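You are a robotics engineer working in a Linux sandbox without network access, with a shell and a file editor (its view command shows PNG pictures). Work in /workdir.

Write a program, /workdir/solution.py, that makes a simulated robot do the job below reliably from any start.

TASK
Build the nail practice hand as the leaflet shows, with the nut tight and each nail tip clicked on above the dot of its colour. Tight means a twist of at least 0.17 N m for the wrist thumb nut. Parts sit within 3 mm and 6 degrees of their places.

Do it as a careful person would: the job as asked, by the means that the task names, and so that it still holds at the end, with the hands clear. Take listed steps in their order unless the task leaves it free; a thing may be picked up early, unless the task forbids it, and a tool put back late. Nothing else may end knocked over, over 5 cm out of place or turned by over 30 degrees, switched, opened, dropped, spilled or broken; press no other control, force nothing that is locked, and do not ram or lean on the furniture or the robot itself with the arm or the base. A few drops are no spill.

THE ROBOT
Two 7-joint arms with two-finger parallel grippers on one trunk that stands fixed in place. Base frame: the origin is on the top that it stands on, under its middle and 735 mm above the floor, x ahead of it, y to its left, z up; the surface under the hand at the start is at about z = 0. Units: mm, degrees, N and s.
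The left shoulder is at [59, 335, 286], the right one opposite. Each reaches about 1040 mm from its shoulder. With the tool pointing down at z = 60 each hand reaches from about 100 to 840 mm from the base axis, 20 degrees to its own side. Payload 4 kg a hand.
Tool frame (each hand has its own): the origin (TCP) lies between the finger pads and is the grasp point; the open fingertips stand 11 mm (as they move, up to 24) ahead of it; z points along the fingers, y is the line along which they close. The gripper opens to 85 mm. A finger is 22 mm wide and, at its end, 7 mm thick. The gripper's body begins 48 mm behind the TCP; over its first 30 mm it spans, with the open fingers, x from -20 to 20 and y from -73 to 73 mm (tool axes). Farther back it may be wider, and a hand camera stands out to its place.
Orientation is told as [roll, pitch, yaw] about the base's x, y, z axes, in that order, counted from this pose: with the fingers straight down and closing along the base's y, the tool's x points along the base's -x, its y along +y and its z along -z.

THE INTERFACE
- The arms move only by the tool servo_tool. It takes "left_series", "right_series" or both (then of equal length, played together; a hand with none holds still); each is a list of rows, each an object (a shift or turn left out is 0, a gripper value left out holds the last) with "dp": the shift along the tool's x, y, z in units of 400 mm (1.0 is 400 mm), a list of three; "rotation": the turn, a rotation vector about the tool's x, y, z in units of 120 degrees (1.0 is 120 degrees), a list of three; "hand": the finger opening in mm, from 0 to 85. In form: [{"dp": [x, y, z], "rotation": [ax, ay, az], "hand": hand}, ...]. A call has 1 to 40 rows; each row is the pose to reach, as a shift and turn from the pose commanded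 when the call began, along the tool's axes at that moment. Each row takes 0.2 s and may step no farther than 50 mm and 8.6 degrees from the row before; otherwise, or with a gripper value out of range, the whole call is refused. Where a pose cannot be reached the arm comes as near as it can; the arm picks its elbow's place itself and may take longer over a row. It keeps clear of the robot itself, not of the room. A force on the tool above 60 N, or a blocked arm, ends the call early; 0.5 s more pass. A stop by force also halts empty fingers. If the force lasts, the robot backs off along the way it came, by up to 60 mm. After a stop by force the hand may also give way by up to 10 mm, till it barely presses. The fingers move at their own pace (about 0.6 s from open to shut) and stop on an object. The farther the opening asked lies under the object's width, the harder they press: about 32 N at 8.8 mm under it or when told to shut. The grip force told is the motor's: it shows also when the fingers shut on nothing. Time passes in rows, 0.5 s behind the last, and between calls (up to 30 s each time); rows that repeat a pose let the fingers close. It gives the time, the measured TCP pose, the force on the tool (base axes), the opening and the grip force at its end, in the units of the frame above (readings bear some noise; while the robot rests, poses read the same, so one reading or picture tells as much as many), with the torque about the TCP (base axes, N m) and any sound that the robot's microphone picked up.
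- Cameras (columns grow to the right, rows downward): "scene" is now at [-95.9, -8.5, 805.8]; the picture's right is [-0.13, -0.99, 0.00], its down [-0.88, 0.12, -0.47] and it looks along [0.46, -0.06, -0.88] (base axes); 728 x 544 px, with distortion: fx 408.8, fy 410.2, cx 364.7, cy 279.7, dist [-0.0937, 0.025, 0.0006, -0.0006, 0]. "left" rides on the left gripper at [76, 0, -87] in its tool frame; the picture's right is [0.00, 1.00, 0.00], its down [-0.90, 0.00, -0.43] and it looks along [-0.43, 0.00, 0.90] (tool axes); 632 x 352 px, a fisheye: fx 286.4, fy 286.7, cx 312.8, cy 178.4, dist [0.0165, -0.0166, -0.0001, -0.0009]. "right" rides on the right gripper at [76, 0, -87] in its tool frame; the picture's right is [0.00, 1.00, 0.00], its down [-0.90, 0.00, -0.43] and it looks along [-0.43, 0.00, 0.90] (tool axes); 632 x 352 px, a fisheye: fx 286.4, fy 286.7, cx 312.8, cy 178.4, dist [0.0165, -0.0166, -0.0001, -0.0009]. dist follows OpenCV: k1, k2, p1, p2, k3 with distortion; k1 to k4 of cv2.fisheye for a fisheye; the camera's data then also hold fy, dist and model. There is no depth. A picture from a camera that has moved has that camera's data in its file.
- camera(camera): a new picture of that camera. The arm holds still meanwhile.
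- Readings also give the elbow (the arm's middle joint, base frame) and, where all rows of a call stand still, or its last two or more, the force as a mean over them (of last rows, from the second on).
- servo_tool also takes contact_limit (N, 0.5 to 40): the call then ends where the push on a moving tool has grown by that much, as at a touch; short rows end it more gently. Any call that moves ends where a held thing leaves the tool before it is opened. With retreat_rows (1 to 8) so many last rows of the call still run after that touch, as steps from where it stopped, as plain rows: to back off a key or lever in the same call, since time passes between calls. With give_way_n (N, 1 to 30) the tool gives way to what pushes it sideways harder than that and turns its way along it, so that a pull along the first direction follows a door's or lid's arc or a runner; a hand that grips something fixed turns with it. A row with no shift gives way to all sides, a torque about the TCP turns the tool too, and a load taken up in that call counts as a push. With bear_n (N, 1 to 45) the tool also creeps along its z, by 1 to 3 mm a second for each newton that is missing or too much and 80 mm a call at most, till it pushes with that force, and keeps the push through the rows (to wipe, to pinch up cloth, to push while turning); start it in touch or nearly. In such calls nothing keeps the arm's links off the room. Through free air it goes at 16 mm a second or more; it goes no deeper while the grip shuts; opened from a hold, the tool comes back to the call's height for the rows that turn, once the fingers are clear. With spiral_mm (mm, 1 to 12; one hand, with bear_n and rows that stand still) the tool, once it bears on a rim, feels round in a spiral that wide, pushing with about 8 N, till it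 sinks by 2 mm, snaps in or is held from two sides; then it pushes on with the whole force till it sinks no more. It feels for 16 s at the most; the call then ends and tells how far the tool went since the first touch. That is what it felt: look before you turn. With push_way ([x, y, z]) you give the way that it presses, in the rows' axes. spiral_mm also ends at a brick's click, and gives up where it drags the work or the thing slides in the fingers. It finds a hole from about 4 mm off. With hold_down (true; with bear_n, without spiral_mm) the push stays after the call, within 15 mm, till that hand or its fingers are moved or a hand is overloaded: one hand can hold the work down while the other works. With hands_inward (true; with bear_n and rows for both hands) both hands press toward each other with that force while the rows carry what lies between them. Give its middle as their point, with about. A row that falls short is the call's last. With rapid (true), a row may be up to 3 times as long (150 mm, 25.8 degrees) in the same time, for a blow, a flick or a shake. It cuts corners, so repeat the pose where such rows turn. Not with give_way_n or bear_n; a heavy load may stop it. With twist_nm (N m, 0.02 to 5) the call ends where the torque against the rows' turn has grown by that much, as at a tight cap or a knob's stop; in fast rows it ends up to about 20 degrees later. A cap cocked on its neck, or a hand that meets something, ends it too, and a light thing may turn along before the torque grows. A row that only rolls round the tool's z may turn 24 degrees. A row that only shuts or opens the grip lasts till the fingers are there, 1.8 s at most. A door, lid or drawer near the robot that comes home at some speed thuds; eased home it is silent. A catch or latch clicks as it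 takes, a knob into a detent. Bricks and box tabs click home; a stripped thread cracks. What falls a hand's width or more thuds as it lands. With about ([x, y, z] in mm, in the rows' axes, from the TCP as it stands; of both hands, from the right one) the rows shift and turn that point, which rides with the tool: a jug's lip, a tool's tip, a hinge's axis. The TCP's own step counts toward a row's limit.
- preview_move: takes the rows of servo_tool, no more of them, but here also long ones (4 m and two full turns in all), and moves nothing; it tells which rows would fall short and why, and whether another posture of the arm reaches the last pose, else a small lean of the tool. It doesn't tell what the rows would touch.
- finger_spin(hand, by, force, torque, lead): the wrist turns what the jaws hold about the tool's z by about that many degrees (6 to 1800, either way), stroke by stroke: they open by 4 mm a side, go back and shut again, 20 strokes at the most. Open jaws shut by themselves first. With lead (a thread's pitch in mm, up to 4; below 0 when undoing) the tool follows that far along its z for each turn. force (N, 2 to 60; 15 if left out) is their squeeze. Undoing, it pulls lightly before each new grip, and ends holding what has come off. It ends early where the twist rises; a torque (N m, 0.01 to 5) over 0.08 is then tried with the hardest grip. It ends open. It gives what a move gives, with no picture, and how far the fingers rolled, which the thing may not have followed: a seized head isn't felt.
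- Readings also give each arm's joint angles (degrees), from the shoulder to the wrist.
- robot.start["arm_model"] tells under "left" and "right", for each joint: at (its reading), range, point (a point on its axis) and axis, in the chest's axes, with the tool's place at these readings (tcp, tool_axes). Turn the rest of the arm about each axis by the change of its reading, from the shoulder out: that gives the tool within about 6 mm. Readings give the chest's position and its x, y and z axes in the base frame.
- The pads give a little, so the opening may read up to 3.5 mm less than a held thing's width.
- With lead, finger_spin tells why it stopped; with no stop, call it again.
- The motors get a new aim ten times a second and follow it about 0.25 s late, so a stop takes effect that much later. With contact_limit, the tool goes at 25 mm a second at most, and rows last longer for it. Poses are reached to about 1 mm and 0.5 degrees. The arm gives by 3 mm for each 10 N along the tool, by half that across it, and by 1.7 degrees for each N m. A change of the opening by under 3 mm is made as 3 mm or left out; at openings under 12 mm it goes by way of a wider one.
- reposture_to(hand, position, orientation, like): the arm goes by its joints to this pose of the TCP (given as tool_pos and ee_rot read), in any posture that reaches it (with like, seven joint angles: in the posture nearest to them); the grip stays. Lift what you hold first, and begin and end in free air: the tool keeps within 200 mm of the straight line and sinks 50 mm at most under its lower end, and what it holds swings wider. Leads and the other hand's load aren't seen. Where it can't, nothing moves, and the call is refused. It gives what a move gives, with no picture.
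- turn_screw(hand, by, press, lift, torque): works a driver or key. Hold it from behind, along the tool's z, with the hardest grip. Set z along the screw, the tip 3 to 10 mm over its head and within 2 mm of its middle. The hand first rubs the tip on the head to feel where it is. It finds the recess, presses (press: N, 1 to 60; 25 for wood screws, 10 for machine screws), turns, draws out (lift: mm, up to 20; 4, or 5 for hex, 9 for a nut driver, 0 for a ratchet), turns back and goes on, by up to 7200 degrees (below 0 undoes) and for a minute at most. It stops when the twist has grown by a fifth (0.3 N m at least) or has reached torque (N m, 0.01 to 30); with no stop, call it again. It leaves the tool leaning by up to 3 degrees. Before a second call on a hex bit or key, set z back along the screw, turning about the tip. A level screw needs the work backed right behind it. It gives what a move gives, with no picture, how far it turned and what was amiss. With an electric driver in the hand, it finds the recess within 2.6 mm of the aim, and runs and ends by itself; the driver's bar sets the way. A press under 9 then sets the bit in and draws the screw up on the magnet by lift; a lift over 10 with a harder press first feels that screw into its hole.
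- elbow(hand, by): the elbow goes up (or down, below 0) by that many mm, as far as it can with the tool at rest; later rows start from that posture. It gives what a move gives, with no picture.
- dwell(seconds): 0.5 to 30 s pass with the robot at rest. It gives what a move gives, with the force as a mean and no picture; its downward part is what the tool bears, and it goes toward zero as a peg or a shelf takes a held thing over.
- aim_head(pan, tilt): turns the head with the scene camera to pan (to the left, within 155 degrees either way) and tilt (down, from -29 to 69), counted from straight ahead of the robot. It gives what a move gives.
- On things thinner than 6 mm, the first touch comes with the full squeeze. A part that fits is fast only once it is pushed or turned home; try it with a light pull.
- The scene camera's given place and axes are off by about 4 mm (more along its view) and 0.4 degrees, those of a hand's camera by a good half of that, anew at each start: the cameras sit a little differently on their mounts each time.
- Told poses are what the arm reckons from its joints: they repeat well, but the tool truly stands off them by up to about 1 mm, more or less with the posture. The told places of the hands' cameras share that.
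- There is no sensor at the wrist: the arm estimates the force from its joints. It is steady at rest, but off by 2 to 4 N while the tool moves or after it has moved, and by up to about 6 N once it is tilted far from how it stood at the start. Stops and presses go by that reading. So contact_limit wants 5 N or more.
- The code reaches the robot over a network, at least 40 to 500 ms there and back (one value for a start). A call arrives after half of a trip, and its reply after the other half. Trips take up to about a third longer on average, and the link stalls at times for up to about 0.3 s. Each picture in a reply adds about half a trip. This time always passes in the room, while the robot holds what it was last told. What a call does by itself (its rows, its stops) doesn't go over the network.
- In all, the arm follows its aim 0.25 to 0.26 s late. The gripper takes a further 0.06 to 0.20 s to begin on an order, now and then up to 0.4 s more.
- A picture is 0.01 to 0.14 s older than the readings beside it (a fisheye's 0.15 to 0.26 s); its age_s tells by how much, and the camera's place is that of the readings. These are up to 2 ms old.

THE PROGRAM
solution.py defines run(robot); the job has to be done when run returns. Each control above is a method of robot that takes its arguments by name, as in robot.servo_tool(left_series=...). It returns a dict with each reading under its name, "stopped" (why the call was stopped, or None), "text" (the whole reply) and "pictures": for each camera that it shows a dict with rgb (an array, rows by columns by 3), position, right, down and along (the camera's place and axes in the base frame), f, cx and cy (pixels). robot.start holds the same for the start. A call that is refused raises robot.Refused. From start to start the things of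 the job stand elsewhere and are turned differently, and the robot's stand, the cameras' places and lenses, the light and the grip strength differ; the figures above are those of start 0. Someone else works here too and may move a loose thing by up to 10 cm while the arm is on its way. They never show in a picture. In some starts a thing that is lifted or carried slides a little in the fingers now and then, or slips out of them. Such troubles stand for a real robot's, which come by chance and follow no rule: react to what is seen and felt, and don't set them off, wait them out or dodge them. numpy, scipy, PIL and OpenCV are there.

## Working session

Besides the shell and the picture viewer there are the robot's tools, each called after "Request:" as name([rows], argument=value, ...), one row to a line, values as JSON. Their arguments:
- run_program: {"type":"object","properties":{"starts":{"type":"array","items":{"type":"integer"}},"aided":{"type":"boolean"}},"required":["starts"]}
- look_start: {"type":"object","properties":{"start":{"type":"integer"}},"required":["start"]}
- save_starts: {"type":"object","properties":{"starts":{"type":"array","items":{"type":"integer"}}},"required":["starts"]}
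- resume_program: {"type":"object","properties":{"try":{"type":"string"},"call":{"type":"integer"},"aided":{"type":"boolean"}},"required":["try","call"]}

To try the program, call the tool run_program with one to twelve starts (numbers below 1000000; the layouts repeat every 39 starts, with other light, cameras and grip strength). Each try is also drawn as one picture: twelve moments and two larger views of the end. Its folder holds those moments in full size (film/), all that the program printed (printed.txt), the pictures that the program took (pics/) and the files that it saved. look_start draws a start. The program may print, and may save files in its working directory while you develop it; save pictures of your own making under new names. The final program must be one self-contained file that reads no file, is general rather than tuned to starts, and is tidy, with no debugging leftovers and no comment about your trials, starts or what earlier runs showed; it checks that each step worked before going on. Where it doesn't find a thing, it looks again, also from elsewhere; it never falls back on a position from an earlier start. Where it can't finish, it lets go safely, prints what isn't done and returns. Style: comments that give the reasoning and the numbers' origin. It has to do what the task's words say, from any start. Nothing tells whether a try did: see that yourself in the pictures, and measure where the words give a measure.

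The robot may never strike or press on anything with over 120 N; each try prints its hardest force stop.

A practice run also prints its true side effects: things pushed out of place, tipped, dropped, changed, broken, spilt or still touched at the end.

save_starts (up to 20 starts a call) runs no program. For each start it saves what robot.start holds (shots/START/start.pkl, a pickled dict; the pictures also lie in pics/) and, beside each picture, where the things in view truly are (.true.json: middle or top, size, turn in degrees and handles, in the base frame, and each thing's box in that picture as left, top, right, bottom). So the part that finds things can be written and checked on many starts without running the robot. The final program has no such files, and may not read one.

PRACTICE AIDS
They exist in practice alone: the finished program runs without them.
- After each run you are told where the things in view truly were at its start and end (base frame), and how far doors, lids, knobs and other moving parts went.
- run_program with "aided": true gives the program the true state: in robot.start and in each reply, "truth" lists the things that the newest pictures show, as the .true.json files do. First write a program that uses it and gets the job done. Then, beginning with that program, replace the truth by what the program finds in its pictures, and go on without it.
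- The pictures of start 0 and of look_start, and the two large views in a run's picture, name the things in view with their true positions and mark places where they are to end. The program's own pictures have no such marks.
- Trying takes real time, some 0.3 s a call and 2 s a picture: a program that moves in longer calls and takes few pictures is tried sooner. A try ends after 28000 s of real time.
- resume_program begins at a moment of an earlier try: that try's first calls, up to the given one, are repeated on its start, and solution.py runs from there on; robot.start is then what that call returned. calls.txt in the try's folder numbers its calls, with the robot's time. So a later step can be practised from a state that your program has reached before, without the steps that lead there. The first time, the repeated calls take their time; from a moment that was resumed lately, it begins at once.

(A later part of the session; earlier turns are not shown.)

```bash
cd /workdir && cat src/30_find.py
```

```text
# --------------------------------------------------------------------------
# Finding things in a picture without knowing where they are
# --------------------------------------------------------------------------
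WORK_AREA = np.array([450.0, 100.0, 0.0]), 1400.0  # middle and side of a square that holds all the arms reach
LEAST_ASKEW = 0.55  # match of a part that has fallen onto something: on the hand, skin against skin shows few edges
VIEW_RANGE = 400.0  # from here a hand camera shows a nail tip 10 pixels wide


def balanced(view):
    """The view's colours with the light's cast taken out: the table top is grey."""
    rgb = view.rgb[view.shown]
    level = rgb.mean(1, keepdims=True)
    grey = (np.ptp(rgb, axis=1) < 0.16 * level[:, 0]) & (level[:, 0] > 90) & (level[:, 0] < 248)
    return view.rgb / (np.median(rgb[grey] / level[grey], 0) if grey.sum() > 200 else 1.0)


def hue_and_chroma(rgb):
    red, green, blue = np.moveaxis(np.asarray(rgb, float), -1, 0)
    a, b = red - (green + blue) / 2, 0.866 * (green - blue)
    return np.degrees(np.arctan2(b, a)) % 360, np.hypot(a, b)


def find_slabs(view, size, inside):
    """Poses of rectangles that have an edge along their sides and `inside` true within; likeliest first."""
    shade = view.blurred(np.log(view.rgb + 20), 1.5)
    middle, scores = (np.array(view.shown.shape) - 1) / 2, []
    width, length = np.round(np.array(size) / view.step).astype(int)
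    for yaw in range(0, 180, 4):
        spin = cv2.getRotationMatrix2D(tuple(middle), yaw, 1.0)
        turned, filled, shown = (cv2.warpAffine(np.float32(image), spin, view.shown.shape, borderMode=border)
                                 for image, border in ((shade, cv2.BORDER_REPLICATE), (inside, 0), (view.shown, 0)))
        sides = []
        for axis, span, window in ((1, width, (3, int(0.85 * length))), (0, length, (int(0.85 * width), 3))):
            # A tenth in brightness from cell to cell is a full edge; what is hidden counts as a third of one.
            edge = np.minimum(np.abs(np.gradient(turned, axis=axis)).max(2) / 0.1, 1)
            edge = cv2.blur(ndimage.maximum_filter1d(edge, 3, axis) * shown + 0.3 * (1 - shown), window)
            sides += [np.roll(edge, span // 2, axis), np.roll(edge, -(span // 2), axis)]
        box = int(0.9 * width), int(0.9 * length)
        score = np.prod(sides, 0) ** 0.25 * cv2.blur(filled * shown, box) / np.maximum(cv2.blur(shown, box), 0.6)
        scores.append(cv2.warpAffine(score, spin, view.shown.shape, flags=cv2.WARP_INVERSE_MAP + cv2.INTER_LINEAR))
    scores = np.nan_to_num(scores)
    peaks = np.argwhere((scores == ndimage.maximum_filter(scores, (9, 11, 11), mode="wrap")) & (scores > 0.2))
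    return [flat(*view.place((column, row))[:2], 0, 4.0 * turn)
            for turn, row, column in peaks[np.argsort(-scores[tuple(peaks.T)])[:40]]]


def level_spread(shift, height=0.5, turn=5.0):
    """For `fit`: a thing that lies level."""
    return [shift, shift, height, 0.05, 0.05, turn]


def best_of(fits, enough=np.inf):
    """The fit that matches best and is well in sight; the first that is good `enough` ends the search."""
    best, most = Fit(flat(0, 0, 0)), -1.0
    for found in fits:
        if (worth := found.match * found.seen ** 0.3) > most:
            best, most = found, worth
        if most > enough:
            break
    return best


def fit_near(pictures, solids, guess):
    """Fit a slab whose place is known to 20 mm only, as from the scene camera."""
    rough = best_of(fit(pictures, solids, guess.shifted((x, y, 0)), level_spread(8, turn=2), reach=8)
                    for x in (0, -12, 12) for y in (0, -12, 12))
    return fit(pictures, solids, levelled(rough.pose, 0), level_spread(4, 1.0, 2), reach=4)


def find_rest(picture, solids):
    """The rest is the dark slab; its dots, and what is built on it, tell which way round it lies."""
    view = TopView(picture, WORK_AREA[0] + 10 * UP, WORK_AREA[1], 3.0)
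    level, rgb = view.rgb.mean(2), balanced(view)
    dark = (level < 0.8 * np.percentile(level[view.shown], 75)) & (hue_and_chroma(rgb)[1] < 30)
    return best_of((best_of(fit([picture], solids, way, level_spread(6), reach=9) for way in (slab, slab * HALF_TURN))
                    for slab in find_slabs(view, REST_SIZE, dark + 0.8 * is_skin(rgb))), enough=0.72)


def find_trays(picture, rest):
    """Fits of the green and the grey tray, for their floors and rims matter to the jaws."""
    view = TopView(picture, WORK_AREA[0] + 6 * UP, WORK_AREA[1], 3.0)
    level, (hue, chroma) = view.rgb.mean(2), hue_and_chroma(balanced(view))
    free = outside(rest, REST_SIZE, view.place(np.indices(hue.shape).T)) > 0
    insides = {"green tray": (chroma > 12) & (hue > 70) & (hue < 160),
               "grey tray": (chroma < 12) & (level > 60) & (level < 200) & free}
    return {kind: best_of((fit([picture], SHAPES[kind], slab, level_spread(5), reach=8)
                           for slab in find_slabs(view, TRAY_SIZE, inside)[:12]), enough=0.8)
            for kind, inside in insides.items()}


def find_leaflet(picture):
    """(likeness, pose): the print is laid over the picture for every place and turn."""
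    shades = np.array([[int(digit) for digit in row] for row in LEAFLET_PRINT.split()], float)
    shades = (shades - shades.mean()) / shades.std()
    heights = 240.0 - 20.0 * np.arange(len(shades))
    views = [TopView(picture, WORK_AREA[0] + z * UP, WORK_AREA[1] + 400, 5.0) for z in heights]
    layers = [view.blurred(view.rgb.mean(2), 7.0) for view in views]
    best = (0.0, None)
    margin, count = 56, len(layers[0])  # the print reaches 280 mm from its middle at the most
    for yaw in range(0, 360, 4):
        product = total = squares = 0.0
        for row, layer, z in zip(shades, layers, heights):
            for shade, x in zip(row, range(-200, 201, 20)):
                a, b, _ = np.round(turn_z(yaw) @ (x, LEAFLET_FOOT + LEAFLET_SLOPE * z, 0) / 5.0).astype(int) + margin
                patch = layer[b:b + count - 2 * margin:2, a:a + count - 2 * margin:2]
                product, total, squares = product + shade * patch, total + patch, squares + patch ** 2
        likeness = product / shades.size / np.sqrt(squares / shades.size - (total / shades.size) ** 2 + 50)
        row, column = np.unravel_index(likeness.argmax(), likeness.shape)
        if likeness[row, column] > best[0]:
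            best = likeness[row, column], flat(*views[0].place(2 * np.array([column, row]) + margin)[:2], 0, yaw)
    return best


def is_skin(rgb):
    hue, chroma = hue_and_chroma(rgb)
    return (chroma > 20) & (hue > 8) & (hue < 66)


def colour_gaps(rgb):
    """How unlike each nail colour it is; under 1 is within what that colour can look like."""
    hue, chroma = hue_and_chroma(rgb)
    gaps = {f"{name} tip": max(abs(wrap(hue - middle)) / spread, 20 / (chroma + 1))
            for name, (middle, spread) in HUES.items()}
    cream = np.linalg.norm(chroma * toward(hue) - 12 * toward(35))
    return {**gaps, "white tip": max(cream / 24, 170 / (max(rgb) + 1))}


def tip_colour(picture, pose):
    """The more colourful half of a tip's top, which leaves out the glints; grey ground tells the light's cast."""
    ring = circle(0, 0, 1, 1, 16)
    top = picture.colours(picture.pixels(pose.out([ring * (6 * r, 10.5 * r, 6.5) for r in (0.25, 0.5, 0.7, 0.85)])))
    ground = np.median(picture.colours(picture.pixels(pose.out([ring * (15, 20, 0)])))[0], 0) + 1
    chroma = hue_and_chroma(top)[1]
    cast = ground / ground.mean() if np.ptp(ground) < 0.17 * ground.mean() else 1.0
    return top[chroma >= np.median(chroma)].mean(0) / cast ** 0.5  # only by half, as an overexposed top has lost it


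def shows_socket(pictures, kind, pose):
    """Whether a tip lies on its dome: then in some views a patch of the socket's size is darker than its rim all round."""
    rim = np.array([(a * x, b * y, 0) for x, y in ((1, 0), (1, 0.6), (0.5, 1)) for a in (1, -1) for b in (1, -1)])
    spots = np.array([[(x, y, 8.0)] for x in np.arange(-1.5, 1.6, 0.5) for y in np.arange(-7, 7.1, 0.5)])

    def darkness(picture):
        inner, outer = (picture.colours(picture.pixels(pose.out(spots + rim * size))).mean(-1) + 1
                        for size in ((1.9, 3.2, 0), (3.7, 5.2, 0)))
        return (inner / outer).max(1).min()

    # A white socket is the faintest, at about 0.92; the glints on a coloured dome can feign 0.95.
    return kind in TIPS and any(darkness(picture) < (0.96 if kind == "white tip" else 0.91) for picture in pictures)


def spots_of(view, image, inner, outer, clear, yaws=(0,), among=True):
    """(cell, turn) of the best spots where the image is higher on the ring `inner` than on `outer`, all round.

    Steps beyond `clear` count little more, so a faint thing scores and a strong edge on one side doesn't.
    """
    margin, count = 50, len(image)
    image = np.pad(image, margin, "edge")

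    def shifted(ring, yaw):
        shifts = np.int32(np.round(ring @ turn_z(yaw).T / view.step)) + margin
        return [image[y:y + count, x:x + count] for x, y, _ in shifts]

    def score_at(yaw):
        steps = (a - b for a, b in zip(shifted(inner, yaw), shifted(outer, yaw)))
        return sum(step / (np.abs(step) + clear) for step in steps) / len(inner)

    scores = np.array([view.blurred(score_at(yaw), 1.2) for yaw in yaws])
    score = scores.max(0) * (view.shown & among)
    cells = np.argwhere((score > 0.38) & (score == ndimage.maximum_filter(score, int(20 / view.step))))
    return [(cell, yaws[scores[:, cell[0], cell[1]].argmax()]) for cell in cells[np.argsort(-score[tuple(cells.T)])[:16]]]


def guess_by_holes(picture, view, at_height):
    """Palm, back and fingers: their holes are dark spots on skin, and show even where parts touch."""
    smooth, ring = view.blurred(view.rgb, 1.0), circle(0, 0, 0, 1, 12)
    holes = [cell for cell, _ in spots_of(view, -smooth[..., 0], 0.8 * ring, 6.0 * ring, 30,
                                          among=is_skin(view.blurred(view.rgb, 2.5)))]
    span = np.r_[PIN_HOLES[1] - PIN_HOLES[0], 0]
    # Counted from its ring, the first four of these lines lie within any finger, and the last two beside it.
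    strips = np.array([np.linspace((x, -14, z), (x, -54, z), 16) for x, z in
                       ((-5, 2), (5, 2), (-4, 10), (4, 10), (-17, 6), (17, 6))])
    for hole in holes:
        guesses = []
        for mate, (kind, top) in itertools.product(holes, (("palm", BLOCK_TOP), ("back", BACK_TOP))):
            first, second = at_height(hole, top), at_height(mate, top)
            if abs(np.linalg.norm(second - first) - np.linalg.norm(span)) < 4:
                guesses.append((kind, flat(*first, bearing(second - first) - bearing(span)) * flat(*-PIN_HOLES[0], 0)))
        poses = [flat(*at_height(hole, RING_TOP), yaw) for yaw in range(0, 360, 3)]
        skin = picture.colours(picture.pixels(np.array([pose.out(strips.reshape(-1, 3)) for pose in poses]))) @ SKIN
        skin = np.percentile(skin.reshape(len(poses), *strips.shape[:2]), 25, axis=2)
        along = poses[np.argmax(skin[:, :4].min(1) - 0.3 * skin[:, 4:].mean(1))]
        yield guesses + [(kind, along * flat(*-ring_of(kind))) for kind in FINGER_SIZES]


def guess_by_contrast(picture, view, at_height, kinds):
    """Nail tips are more colourful, brighter or less like skin than what lies round them, and the nut is darker."""
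    smooth, ring, yaws = view.blurred(view.rgb, 1.2), circle(0, 0, 0, 1, 12), range(0, 180, 20)
    inner, outer, (hue, chroma) = ring * (4, 8.5, 0), ring * (10.5, 15.5, 0), hue_and_chroma(smooth)
    unlike_skin = np.where(chroma > 20, np.minimum(np.abs(wrap(hue - 30)), 60), 60)
    on_skin = view.blurred(is_skin(smooth), 12) > 0.35
    for image, clear, among in ((chroma, 20, True), (smooth @ (0.6, 0.4, 0), 4, True), (unlike_skin, 12, on_skin)):
        for cell, yaw in spots_of(view, np.float32(image), inner, outer, clear, yaws, among):
            pose = flat(*at_height(cell, 6.0), yaw)
            gaps = colour_gaps(tip_colour(picture, pose))
            for kind in [kind for kind in sorted(gaps, key=gaps.get) if kind in kinds and gaps[kind] < 1.15][:1]:
                yield [(kind, pose), (kind, pose * HALF_TURN)]
    for cell, _ in spots_of(view, -smooth[..., 1], 8 * ring, 19 * ring, 30, among=chroma < 40):
        yield [("nut", flat(*at_height(cell, 8.0)))]


def guess_by_bars(view, at_height, kind):
    """A finger that lies on its side shows no hole, only a bar of skin."""
    end = FINGER_SIZES[kind][0] / 2
    sides = [(side, y) for side in (1, -1) for y in np.linspace(-0.7 * end, 0.7 * end, 5)]
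    inner, outer = (np.array([(side * across, y, 0) for side, y in sides] + [(0, way * along, 0) for way in (1, -1)] * 2)
                    for across, along in ((2, end - 7), (14, end + 7)))
    for cell, yaw in spots_of(view, view.blurred(view.rgb @ np.float32(SKIN), 1.5), inner, outer, 10, range(0, 180, 9)):
        yield from (rolled(flat(*at_height(cell, FINGER_AXIS), yaw + turn), roll) for turn in (0, 180) for roll in (90, -90))


def merit(found):
    """Which of two fits to the same patch is the better: mirror images differ only in their scatter."""
    return found.match - found.scatter


def in_good_view(picture, points, within=VIEW_RANGE):
    """For each point, whether a hand camera's picture shows it well enough to find a part there."""
    rays = points - picture.camera.p
    distances = np.linalg.norm(rays, axis=1)
    return (picture.shows(points, margin=3) & picture.frames(picture.pixels(points), margin=6)
            & (distances < within) & (-rays[:, 2] > 0.5 * distances))


def fit_lying(pictures, kind, guess):
    """Fit a part that lies level within some 6 mm of the guess."""
    reach = 3.5 + np.ptp(points_of(kind)[:, 1]) / 25
    rough = fit(pictures, SHAPES[kind], guess, level_spread(6, turn=12), reach=reach)
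    return fit(pictures, SHAPES[kind], levelled(rough.pose, guess.p[2]), level_spread(3, 1.0), reach=3)


def fit_askew(pictures, kind, guess, rises=(0, -9, 9)):
    """Fit a part that may lean, and lie higher or lower along the line of sight. A tip is too round to show a lean."""
    lean, sight = (0.05 if kind in TIPS else 12.0), pictures[0].camera.p - guess.p
    rough = best_of(fit(pictures, SHAPES[kind], guess.shifted(rise * sight / sight[2]), [6, 6, 6, lean, lean, 12],
                        reach=3.5 + np.ptp(points_of(kind)[:, 1]) / 25) for rise in rises)
    return fit(pictures, SHAPES[kind], rough.pose, [3, 3, 3, lean / 2, lean / 2, 5], reach=3)


def least_match(kind, distance):
    """True fits score higher. Shadow hides some of a tall part's outline; any pale patch is a little like the white tip."""
    if kind == "white tip":
        return 0.66 if distance < 210 else 0.76
    return 0.65 if kind in ("palm", "back", "nut") else 0.75


def near_view(picture):
    """A top view of what a hand camera's picture shows well."""
    eye = picture.camera.p
    view = TopView(picture, (*eye[:2], 12.0), 2 * min(VIEW_RANGE, 1.8 * eye[2]), 1.25)
    view.shown &= np.linalg.norm(view.place(np.indices(view.shown.shape).T) - eye, axis=2) < min(VIEW_RANGE, 2 * eye[2])
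    return view


def under(picture, view, ground, cell, height):
    """The point under a thing that shows in this cell and stands `height` over the ground."""
    eye, place = picture.camera.p, view.place(cell[::-1])
    return eye + (place - eye) * (ground(place) + height - eye[2]) / (place[2] - eye[2]) - height * UP


def share_in_view(picture, kind, pose):
    return in_good_view(picture, pose.out(footprint(kind))).mean()


def find_parts(picture, ground, kinds):
    """The parts of these kinds that lie flat; `ground` gives the height of what a point lies over."""
    view, parts = near_view(picture), []
    at_height = functools.partial(under, picture, view, ground)
    for guesses in itertools.chain(guess_by_holes(picture, view, at_height),
                                   guess_by_contrast(picture, view, at_height, kinds)):
        fits = [(kind, fit_lying([picture], kind, guess)) for kind, guess in guesses
                if kind in kinds and share_in_view(picture, kind, guess) > 0.5]
        for kind, best in sorted(fits, key=lambda pair: -merit(pair[1]))[:1]:
            least = least_match(kind, np.linalg.norm(best.pose.p - picture.camera.p))
            if best.match > least and share_in_view(picture, kind, best.pose) > 0.85:
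                doubt = colour_gaps(tip_colour(picture, best.pose))[kind] if kind in TIPS else 0
                parts.append(Part(kind, levelled(best.pose), best.match - 0.1 * doubt))
    return apart(sorted(parts, key=lambda part: -part.score))


def toward_tenon(picture, kind, guess):
    """A finger's pose, swung about its ring to where a white spot shows: that stands out even on the palm."""
    ring, tenon = guess * flat(*ring_of(kind)), tenon_of(kind) + TENON_TOP * UP
    poses = [ring * flat(0, 0, 0, yaw) * flat(*-ring_of(kind)) for yaw in range(0, 360, 2)]
    white = picture.colours(picture.pixels(np.array([pose.out(tenon + [(0, 0, 0), (-5.5, 0, 0), (5.5, 0, 0), (0, 10, 0)])
                                                     for pose in poses]))) @ WHITE
    return poses[np.argmax(white[:, 0] - white[:, 1:].max(1))]


def has_colour(picture, kind, pose):
    if kind in TIPS:
        return colour_gaps(tip_colour(picture, pose))[kind] < 1.15
    core = picture.colours(picture.pixels(pose.out(footprint(kind) * (0.4, 0.7, 0) + FINGER_AXIS * UP))[None])
    return (np.median(core[0] @ SKIN - 0.21 * core[0].mean(1)) > 10) == (kind != "nut")


def find_fallen(picture, kind, things):
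    """Sightings of a part that may lie any way up, even on top of the hand.

    They are scored by the edges that the known `things` don't explain; the best comes first.
    """
    view, eye, parts = near_view(picture), picture.camera.p, []
    known = np.vstack([picture.pixels(pose.out(solid.rim(pose.into(eye), 1.5)[0]))
                       for pose, solids in things for solid in solids if solid.tint is not None])
    for height in (6.0, 24.0, 42.0):
        at_height = functools.partial(under, picture, view, lambda place, height=height: height)
        guesses = [guess for guesses in itertools.chain(guess_by_holes(picture, view, at_height),
                                                        guess_by_contrast(picture, view, at_height, [kind]))
                   for its_kind, guess in guesses if its_kind == kind]
        if kind in FINGER_SIZES:
            guesses += [other for guess in guesses for other in (rolled(guess, 180), toward_tenon(picture, kind, guess))]
            guesses += guess_by_bars(view, at_height, kind)
        for guess in guesses:
            if share_in_view(picture, kind, guess) > 0.7:
                found = fit_askew([picture], kind, guess)
                if found.match > LEAST_ASKEW and found.seen > 0.7 and has_colour(picture, kind, found.pose):
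                    edges = found.edges[0]
                    new = cdist(edges.found, known).min(1) * picture.scale_at(found.pose.p) > 2.5
                    parts.append(Part(kind, found.pose, found.match * np.average(new, weights=edges.weights)))
    return apart(sorted((part for part in parts if part.score > 0.25), key=lambda part: -part.score))


def covers(part, point):
    """Whether the point lies within the part's outline, seen from above."""
    return ConvexHull(part.pose.out(points_of(part.kind))[:, :2]).equations.dot((*point[:2], 1)).max() < 2


def apart(parts):
    """Of sightings at one place, the first."""
    kept = []
    for part in parts:
        if not any(covers(other, part.pose.p) or covers(part, other.pose.p) for other in kept):
            kept.append(part)
    return kept
```

```bash
cd /workdir && cat src/00_head.py src/50_cell.py src/55_look.py
```

```text
"""Build the nail practice hand."""
import contextlib
import copy
import functools
import itertools
import re
from collections import Counter
from dataclasses import dataclass, field, replace

import cv2
import numpy as np
from scipy import ndimage
from scipy.optimize import least_squares
from scipy.spatial import ConvexHull
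from scipy.spatial.distance import cdist
from scipy.spatial.transform import Rotation


class Trouble(Exception):
    """A step did not work; the caller may look again and retry."""


class Lost(Trouble):
    """The rest is not to be found any more, so no move near the table is safe."""


class Outdated(Trouble):
    """A close look has shown that the plan no longer fits; nothing was touched."""




# --------------------------------------------------------------------------
# What is known about the table
# --------------------------------------------------------------------------
class Cell:
    def __init__(self, robot):
        self.robot, self.readings = robot, robot.start
        self.arms = [Arm(self, side) for side in SIDES]
        self.leaflet = self.rest = self.bounds = None
        self.trays, self.loose, self.stock_taken = [], [], False
        self.seats, self.built = [], []
        self.mirages = []  # sightings that a close look or the jaws have not borne out
        self.last_seen = {}  # where each kind of part went missing
        self.astray = set()  # kinds of which a part may have fallen: it can lie any way up, and on top of anything
        self.taken_from = None  # where the part in hand was lying
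        self.snaps = 0
        self.upset = False  # something has gone wrong, so things may not be where they were

    def call(self, name, **arguments):
        try:
            self.readings = getattr(self.robot, name)(**arguments)
        except self.robot.Refused as refusal:
            raise Trouble(f"{name} was refused: {refusal}") from None
        self.snaps += bool(re.search("heard:.*snap", self.readings["text"]))
        return self.readings

    def forget(self, part, mirage=False):
        self.loose.remove(part)
        self.last_seen[part.kind] = part.pose.p
        self.mirages += [part] * mirage

    def is_mirage(self, part):
        """One wrong sighting may have been a true one that was moved since; two at one place are not."""
        return sum(each.kind == part.kind and not differ(each.pose, part.pose, 5, 180) for each in self.mirages) >= 2

    def wanted(self):
        """How many parts of each kind are still to go on."""
        return Counter(KIT) - Counter(seat.kind for seat in self.built)

    def other_than(self, arm):
        return self.arms[arm is self.arms[0]]

    def things(self, but=None):
        """(pose, solids) of all that lies on the table."""
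        things = [(tray.pose, SHAPES["rim"]) for tray in self.trays]
        things += [(part.pose, SHAPES[part.kind]) for part in self.loose if part is not but]
        things += [(self.rest * part.pose, SHAPES[part.kind]) for part in self.built if part is not but]
        return things if but == "rest" else things + [(self.rest, SHAPES["rest"])]

    def ground(self, point):
        """The height of what lies under a point."""
        for back in (self.rest * seat.pose for seat in self.built if seat.kind == "back"):
            if covers(Part("back", back), point):
                return back.p[2] + BACK_TOP
        if outside(self.rest, REST_SIZE, point) < 0:
            return REST_TOP
        return TRAY_FLOOR if any(outside(tray.pose, TRAY_SIZE, point) < 0 for tray in self.trays) else 0.0

    def mark_bounds(self):
        """Furniture stands round the table. The room near the kit and the shoulders is known to be free."""
        slabs = [self.rest] + [tray.pose for tray in self.trays]
        corners = [pose.out(prism(oblong(0, 0, *TRAY_SIZE)[::5], 0, 0)) for pose in slabs]
        spots = [circle(*p, 220, 8) for p in np.vstack(corners + [part.pose.p for part in self.loose])]
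        spots += [circle(*shoulder_of(side), 90, 8) for side in SIDES]
        self.bounds = ConvexHull(np.vstack(spots)[:, :2]).equations

    def beyond_bounds(self, points):
        return (points[..., :2] @ self.bounds[:, :2].T + self.bounds[:, 2]).max(-1)

    def distance_to_leaflet(self, points):
        if self.leaflet is None:
            return np.full(len(points), np.inf)
        return SHAPES["leaflet"][0].distance(self.leaflet.into(points))

    def is_open(self, points, margin):
        """For each point, whether it lies over open table."""
        points = points * (1, 1, 0) + UP
        distances = [solid.distance(points) for solid in SHAPES["robot"]] + [self.distance_to_leaflet(points)]
        return (np.min(distances, 0) > margin) & (self.beyond_bounds(points) < -40)

    def distance_to_room(self, points, side):
        """For the arm's bulk: table, walls, the head's mast, the other arm's post, leaflet and furniture."""
        distances = [points[:, 2] + 8, SIDE_LIMIT - np.abs(points[:, 1]), post_distance(points, (0, 0), 53, 62),
                     box_distance(points, (-60, -28, 60), (79, 28, 114)),
                     box_distance(points, (-150, -25, 100), (15, 25, 900)),
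                     post_distance(points, shoulder_of(side)[:2] * (1, -1), 70, 400), self.distance_to_leaflet(points)]
        if self.bounds is not None:
            distances.append(np.maximum(-self.beyond_bounds(points), points[:, 2] - FURNITURE_TOP))
        return np.min(distances, 0)

    def distance_to_work(self, points):
        """From the room that the finished hand and its nut take up."""
        if self.rest is None:
            return np.full(len(points), np.inf)
        palm, stud = (self.rest * PALM_ON_REST).out([(0, 0, 0), (*PIN_HOLES[1], 0)])[:, :2]
        return np.minimum(post_distance(points, palm, 60, REST_TOP + BLOCK_TOP + BACK_TOP),
                          post_distance(points, stud, 13, STUD_TOP + 3))

    def passing_height(self, point):
        """Jaws and load travel at least so high: over the loose parts, and near the rest over its stud."""
        away = 0 if self.rest is None else outside(self.rest, REST_SIZE, point)
        return 6 + np.interp(away, [80, 160], [STUD_TOP, TRAY_FLOOR + PEG_TOP])

    def gap(self, points, but=None):
        """The least distance of the points from anything on the table, up to 10 mm."""
        least = 10.0
        for pose, solids in self.things(but):
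            local = pose.into(points)
            low, high = local.min(0) - least, local.max(0) + least
            for solid in solids:
                if solid.planes is not None and (solid.low < high).all() and (solid.high > low).all():
                    least = min(least, solid.distance(local).min())
        return least

    def photo(self, arm):
        data = self.robot.camera(camera=arm.side)["pictures"][arm.side]
        arm.glare += 0.2 * ((data["rgb"][:230, 100:-100, 1] >= 250).mean() - arm.glare)  # the part above the jaws
        blinds = [(each.pose, jaw_solids(each.opening)) for each in self.arms]
        blinds += [(self.leaflet, SHAPES["leaflet"]), (flat(0, 0, 0), SHAPES["robot"])]
        return Picture(data, arm.mount, blinds + ([(arm.pose * arm.held.pose, SHAPES[arm.held.kind])] if arm.held else []))

    def two_views(self, arm, hover, points, opening=None):
        """Pictures from straight above the points and then from `hover`: together they also tell heights."""
        heading, middle = toward(heading_and_lean(hover)[0]), points.mean(0)
        over = middle + heading * max(((points - middle) @ heading).max() - 18, 0)  # the picture ends soon on that side
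        pictures = []
        for share, lift in itertools.product((1.0, 0.5), (0, 35)):
            above = hover.shifted(share * (over - hover.out(CAMERA_ON_TOOL)) * (1, 1, 0)).raised(lift)
            above = above.raised(max(self.passing_height(above.p) - arm.lowest(above, opening or arm.opening), 0))
            if np.isfinite(arm.discomfort(above, opening or arm.opening)) and self.reach(arm, above, opening):
                pictures.append(self.photo(arm))
                break
        self.go(arm, hover, opening)
        return pictures + [self.photo(arm)]

    def masked(self, pictures, point, but):
        """The pictures without what the things round the point hide."""
        near = [(pose, solids) for pose, solids in self.things(but) if np.linalg.norm(pose.p - point) < 260]
        return [picture.behind(near) for picture in pictures]

    def measure(self, pictures, part, guess, spread, reach, **options):
        return fit(self.masked(pictures, guess.p, part), SHAPES[part.kind], guess, spread, reach, **options)

    def reach(self, arm, tool, opening=None):
        """Travel, with the other arm out of the way. Gives whether the arm got there."""
        self.other_than(arm).park()
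        for _ in range(2):
            if arm.is_twisted:
                arm.park()
            arrived = arm.travel(tool, opening)
            if not arm.is_twisted:
                break
        return arrived

    def go(self, arm, tool, opening=None):
        if not self.reach(arm, tool, opening):
            arm.setbacks.append(tool.R)
            raise Trouble(f"the {arm.side} arm finds no way to {tool.p.round()}")

    def viewpoint(self, arm, point, distance, headings):
        """(cost, tool pose) that shows the point from as straight above as the arm manages."""
        best = np.inf, None
        for heading, slant, off_tool in itertools.product(headings, (0, 15, -15, 30, 45, 55), (12, 25)):
            # The line of sight slants out from the vertical, and lies `off_tool` degrees off the tool's z.
            tool = tool_pose((0, 0, 0), heading, slant + off_tool)
            sight = np.sin(np.radians(slant)) * toward(heading) - np.cos(np.radians(slant)) * UP
            tool = tool.shifted(point - distance * sight - tool.out(CAMERA_ON_TOOL))
            cost = abs(slant) / 5 + abs(wrap(heading - heading_and_lean(arm.aim)[0])) / 120
            if cost < best[0] and arm.lowest(tool, WIDE_OPEN) > self.passing_height(tool.p) + 10:
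                best = min(best, (cost + arm.discomfort(tool), tool), key=lambda pair: pair[0])
        return best

    def look_at(self, point, distance):
        """A picture of the point by the arm that gets there more easily; None if neither does."""
        views = [(arm, *self.viewpoint(arm, point, distance, range(0, 360, 30))) for arm in self.arms]
        arm, _, tool = min(views, key=lambda view: view[1] + np.linalg.norm(view[0].pose.p - point) / 250)
        return self.photo(arm) if tool and self.reach(arm, tool, WIDE_OPEN) else None

    def check_rest(self, pictures):
        """Measure the rest. A view that shows little of it only confirms its place."""
        pictures = self.masked(pictures, self.rest.p, "rest")
        found = fit(pictures, SHAPES["rest"], self.rest, level_spread(3, 1.0, 1.5), reach=5)
        if found.match < 0.75:
            found = best_of([found, fit_near(pictures, SHAPES["rest"], self.rest)])
        print("  rest", show(found.pose), f"{found.match:.2f} {found.seen:.2f}", tru("practice hand rest", self.rest.p))  # DEV
        if found.match < 0.5:
            raise Trouble("the rest is not where it was")
        if found.match > 0.75 or differ(found.pose, self.rest, 5, 2):
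            self.rest = levelled(found.pose, 0)
        return found

    def confirm_rest(self, pictures):
        """The rest's pose as these pictures have it, provided that the plans made for it still hold."""
        before, found = self.rest, self.check_rest(pictures)
        if differ(self.rest, before, 12, 5):
            raise Trouble("the rest has been moved")
        return found.pose


# --------------------------------------------------------------------------
# Looking round: the head's camera finds the large things, the hands' cameras the parts
# --------------------------------------------------------------------------
HEAD_AIMS = [(25, 58), (-25, 58), (0, 45), (0, 66)]  # pan and tilt, where the first picture doesn't do


def scene_pictures(cell):
    yield Picture(cell.robot.camera(camera="scene")["pictures"]["scene"])
    if cell.rest is None:  # the arms hid other things when they stood at their start
        yield Picture(cell.robot.start["pictures"]["scene"])
    for pan, tilt in HEAD_AIMS:
        cell.call("aim_head", pan=pan, tilt=tilt)
        yield Picture(cell.robot.camera(camera="scene")["pictures"]["scene"])


def survey(cell):
    """Find leaflet, rest and trays, with the arms standing aside."""
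    for arm in cell.arms:
        arm.park()
    built = [Solid(seat.pose.out(solid.points), solid.tint, solid.weight)
             for seat in cell.built if seat.kind not in TIPS for solid in SHAPES[seat.kind]]
    leaflet, best = (0.0, None), {}
    for picture in scene_pictures(cell):
        leaflet = max(leaflet, find_leaflet(picture), key=lambda found: found[0])
        picture = picture.behind([(leaflet[1], SHAPES["leaflet"])] if leaflet[0] > 0.8 else [])
        rest = best_of([find_rest(picture, SHAPES["rest"] + built), *best.get("rest", [])])
        best = {kind: [best_of([found, *best.get(kind, [])])]
                for kind, found in {"rest": rest, **find_trays(picture, rest.pose)}.items()}
        print("survey", round(leaflet[0], 2), {k: (show(v[0].pose), round(v[0].match, 2)) for k, v in best.items()})  # DEV
        # Wrong finds score under 0.7 for the leaflet and about 0.5 for the others.
        if leaflet[0] > 0.8 and rest.match > 0.7 and all(found.match > 0.58 for found, in best.values()):
            break
    if leaflet[0] < 0.6 or rest.match < 0.55 or min(found.match for found, in best.values()) < 0.45:
        raise Trouble("the leaflet, the rest or a tray is not to be seen")
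    cell.leaflet, rough = leaflet[1], {kind: levelled(found.pose, 0) for kind, (found,) in best.items()}
    rest = rough.pop("rest")
    # This camera is good to 20 mm only, so what the hands' cameras have measured stands unless it has moved.
    if cell.rest is None or differ(cell.rest, rest, 22, 5):
        cell.rest = rest
    known = {tray.kind: tray for tray in cell.trays if not differ(tray.pose, rough[tray.kind], 30, 180)}
    cell.trays = [known.get(kind, Part(kind, pose, score=0.0)) for kind, pose in rough.items()]
    cell.mark_bounds()


def calibrate(cell, arm):
    """Find how a hand camera sits: the rest has to come out at one place from all round. Gives the pictures."""
    outward, views = bearing(cell.rest.p - shoulder_of(arm.side)), []
    for turn in (-110, -40, 40, 110):
        headings = outward + turn + np.array([0, -15, 15])
        tool = cell.viewpoint(arm, cell.rest.out((0, -25, REST_TOP)), 215, headings)[1]
        if tool and cell.reach(arm, tool, WIDE_OPEN):
            views.append(cell.check_rest([cell.photo(arm)]))
    sets = [found.edges[0] for found in views if not differ(found.pose, cell.rest, 12, 2)]
    if len(views) < 2:  # out of this arm's reach, which then has little use for its camera
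        return []
    if len(sets) < 2:
        raise Trouble("the rest has been moved")
    # The plate's edge is blurred by its shadow, so the dots count more.
    weights = np.concatenate([edges.weights * np.where(edges.pieces == 0, 0.3, 1) for edges in sets])

    def rest_at(x):
        return cell.rest.nudged(np.r_[x[6:8], 0, 0, 0, x[8]])

    def misses(x):  # the mounts are off by about 2 mm and 0.2 degrees, and each posture by 0.4 mm
        found = []
        for edges, shift in zip(sets, x[9:].reshape(-1, 3)):
            edges.picture.remount(x[:6])
            found.append(edges.misses(rest_at(x).shifted(shift)))
        return np.r_[np.concatenate(found) * np.sqrt(weights) / 0.5, x[:3] / 2, x[3:6] / 0.2, x[9:] / 0.4]

    x = least_squares(misses, np.zeros(9 + 3 * len(sets)), loss="soft_l1", x_scale=0.1).x
    arm.mount, cell.rest = x[:6], rest_at(x)
    print("mount", arm.side, len(sets), x[:9].round(2))  # DEV
    return [edges.picture for edges in sets]


def read_dots(cell, pictures):
    """The kind of tip for each digit. Each colour is there once, which settles red against pink."""
    gaps = []
    for *_, dot in DIGITS:
        points = cell.rest.out(circle(*dot, REST_TOP, 1.8, 8))
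        colours = [picture.colours(picture.pixels(points)[None])[0] for picture in pictures
                   if picture.behind([(cell.rest, SHAPES["rest"])]).shows(points, margin=0.5).all()]
        if not colours:
            raise Trouble("a dot on the rest is not to be seen")
        gaps.append(colour_gaps(np.median(np.vstack(colours), 0)))
    print("dots", [{k: round(float(v), 1) for k, v in g.items() if v < 2} for g in gaps])  # DEV
    return min(itertools.permutations(TIPS), key=lambda kinds: sum(gap[kind] ** 2 for gap, kind in zip(gaps, kinds)))


def take_stock(cell, picture, but=None):
    """Bring the trays and the list of loose parts up to date with a hand camera's picture."""
    for tray in cell.trays:  # its score is how much of its outline the best view so far has matched
        if in_good_view(picture, tray.pose.out(footprint(tray.kind))).mean() > max(tray.score, 0.3):
            found = fit_near([picture], SHAPES[tray.kind], tray.pose)
            print("  tray", tray.kind, show(found.pose), f"{found.match:.2f} {found.seen:.2f}", tru("palm parts tray" if tray.kind[:4] == "gree" else "finger parts tray", tray.pose.p))  # DEV
            if found.match > 0.55 and found.match * found.seen > tray.score:
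                tray.pose, tray.score = levelled(found.pose, 0), found.match * found.seen
    picture = picture.behind([(cell.rest, SHAPES["rest"][1:])]
                             + [(cell.rest * seat.pose, SHAPES[seat.kind]) for seat in cell.built])
    seen = [part for part in find_parts(picture, cell.ground, cell.wanted())
            if cell.beyond_bounds(part.pose.p) < 0 and not cell.is_mirage(part)]
    others = [part for part in cell.loose if part is not but]
    # A part is gone where the picture would surely show it; where it is seen anew, the new sighting counts.
    unseen = [part for part in others
              if part.askew or not in_good_view(picture, part.pose.out(footprint(part.kind)), 300).all()
              or fit([picture], SHAPES[part.kind], part.pose, level_spread(2, 1, 3)).match > least_match(part.kind, 0) - 0.1]
    cell.last_seen.update({part.kind: part.pose.p for part in others})
    cell.loose = apart([but] * (but is not None) + sorted(seen + unseen, key=lambda part: -part.score - 0.1 * (part in seen)))
    cell.mark_bounds()
    print("  stock", [(part.kind, part.pose.p[:2].round().tolist(), round(float(part.score), 2)) for part in seen], "dropped", [part.kind for part in others if not any(q.kind == part.kind for q in cell.loose)])  # DEV


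def glance(cell, point, distance):
    """Take stock round a point. Gives the picture, or None if no arm gets a view."""
    picture = cell.look_at(point, distance)
    if picture:
        take_stock(cell, picture)
    return picture


def how_it_lies(pictures, part, kinds):
    """(kind, fit) of a part that may have fallen. A finger may turn out to be another of these kinds."""
    def best(guesses):
        fits = [(kind, fit_askew(pictures, kind, guess, range(-27, 28, 9))) for kind, guess in guesses]
        return max(fits, key=lambda pair: merit(pair[1]) - (pair[1].seen < 0.7))

    if part.kind not in FINGER_SIZES:  # rolling shifts a tip's middle by half its thickness
        sides = [rolled(part.pose * flat(4 * side, 0, 0), 90 * side) for side in (1, -1) if part.kind in TIPS]
        return best((part.kind, pose) for pose in (part.pose, *sides))
    pose = best((part.kind, rolled(pose, roll)) for pose in (part.pose, part.pose * HALF_TURN)
                for roll in (0, 90, 180, 270))[1].pose
    return best((kind, pose * flat(*end * (ring_of(part.kind) - ring_of(kind))))
                for kind in FINGER_SIZES if kind in kinds for end in (1, -1)[:1 + (kind != part.kind)])


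def examine(cell, part, pictures=()):
    """Find out from two sides how a part lies that may have fallen. Gives whether it is what it was taken for."""
    places = [part.pose.p + side * 35 * toward(part.pose.yaw) for side in (1, -1)]
    pictures = [*pictures, *filter(None, (cell.look_at(place, 190) for place in places))]
    if not pictures:
        return True
    kind, found = how_it_lies(pictures, part, cell.wanted())
    ground = cell.ground(found.pose.p)
    level = fit_lying(pictures, kind, levelled(found.pose, ground))
    print("  examined", kind, show(found.pose), f"{found.match:.2f} {found.seen:.2f} {merit(found):.2f} level {level.match:.2f} {merit(level):.2f}", tru(kind, found.pose.p))  # DEV
    if found.match < LEAST_ASKEW or found.seen < 0.7:
        cell.forget(part, mirage=True)
        return False
    expected, part.kind, part.score = part.kind, kind, found.match
    # Two views tell a tilt to 2 degrees and a height to 2 mm; a tip on its dome looks 4 mm higher than it lies.
    off_ground = found.pose.tilt > 3.5 or found.pose.p[2] - ground > (7 if kind in TIPS else 3)
    if off_ground and merit(found) > merit(level) + 0.03:
        part.lie_askew(found.pose)
    else:
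        part.pose, part.askew, part.roll = levelled(level.pose, ground), False, 0.0
        part.on_dome |= shows_socket(pictures, kind, part.pose)
    return kind == expected


def look_for_fallen(cell, picture, kind):
    for part in find_fallen(picture, kind, cell.things())[:2]:
        print("  fallen?", kind, show(part.pose), f"{part.score:.2f}")  # DEV
        if cell.is_open(part.pose.p[None], 30)[0] and not cell.is_mirage(part):  # the leaflet's foot is a pale bar, too
            part.lie_askew(part.pose)
            cell.loose.append(part)
            found = examine(cell, part, [picture])
            cell.loose = apart(cell.loose)  # from close by it may have turned out to be a known one
            if found:
                return


def search(cell, kinds, distances):
    """Look over the table until parts of all these kinds are known, from each distance in turn.

    It begins round where a part was seen last, or else round the tray that it belongs in.
    """
    def missing():
        return next(iter(Counter(kinds) - Counter(part.kind for part in cell.loose)), None)

    grid = np.array([(x, y, 0.0) for x in range(0, 1100, 30) for y in range(-600, 800, 30)])
    unseen = dict.fromkeys(distances, grid[cell.is_open(grid, 10)])
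    for within, distance in itertools.product((150, np.inf), distances):
        while kind := missing():
            points = unseen[distance]
            away = np.linalg.norm(points - cell.last_seen.get(kind, cell.trays[kind not in (*LARGE, "nut")].pose.p) * (1, 1, 0), axis=1)
            if not (away < within).any():
                break
            odds, spans = (away < within) / (1 + (away / 120) ** 4), cdist(points, points)
            best = np.argmax(np.maximum(1 - spans / (0.5 * distance), 0) @ odds)
            print("search", kind, distance, points[best], len(points))  # DEV
            picture = glance(cell, points[best] + cell.ground(points[best]) * UP, distance)
            done = spans[best] < 0.2 * distance  # this much has had the best view that there is
            if picture:  # farther out a point counts as seen with room for a part round it
                room = circle(0, 0, 0, 15 + np.ptp(points_of(kind)[:, 1]) / 4, 4)
                done |= np.all([in_good_view(picture, points + shift, 1.35 * distance) for shift in room], 0)
                if kind in cell.astray and missing() == kind:
                    look_for_fallen(cell, picture, kind)
            unseen[distance] = points[~done]
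```

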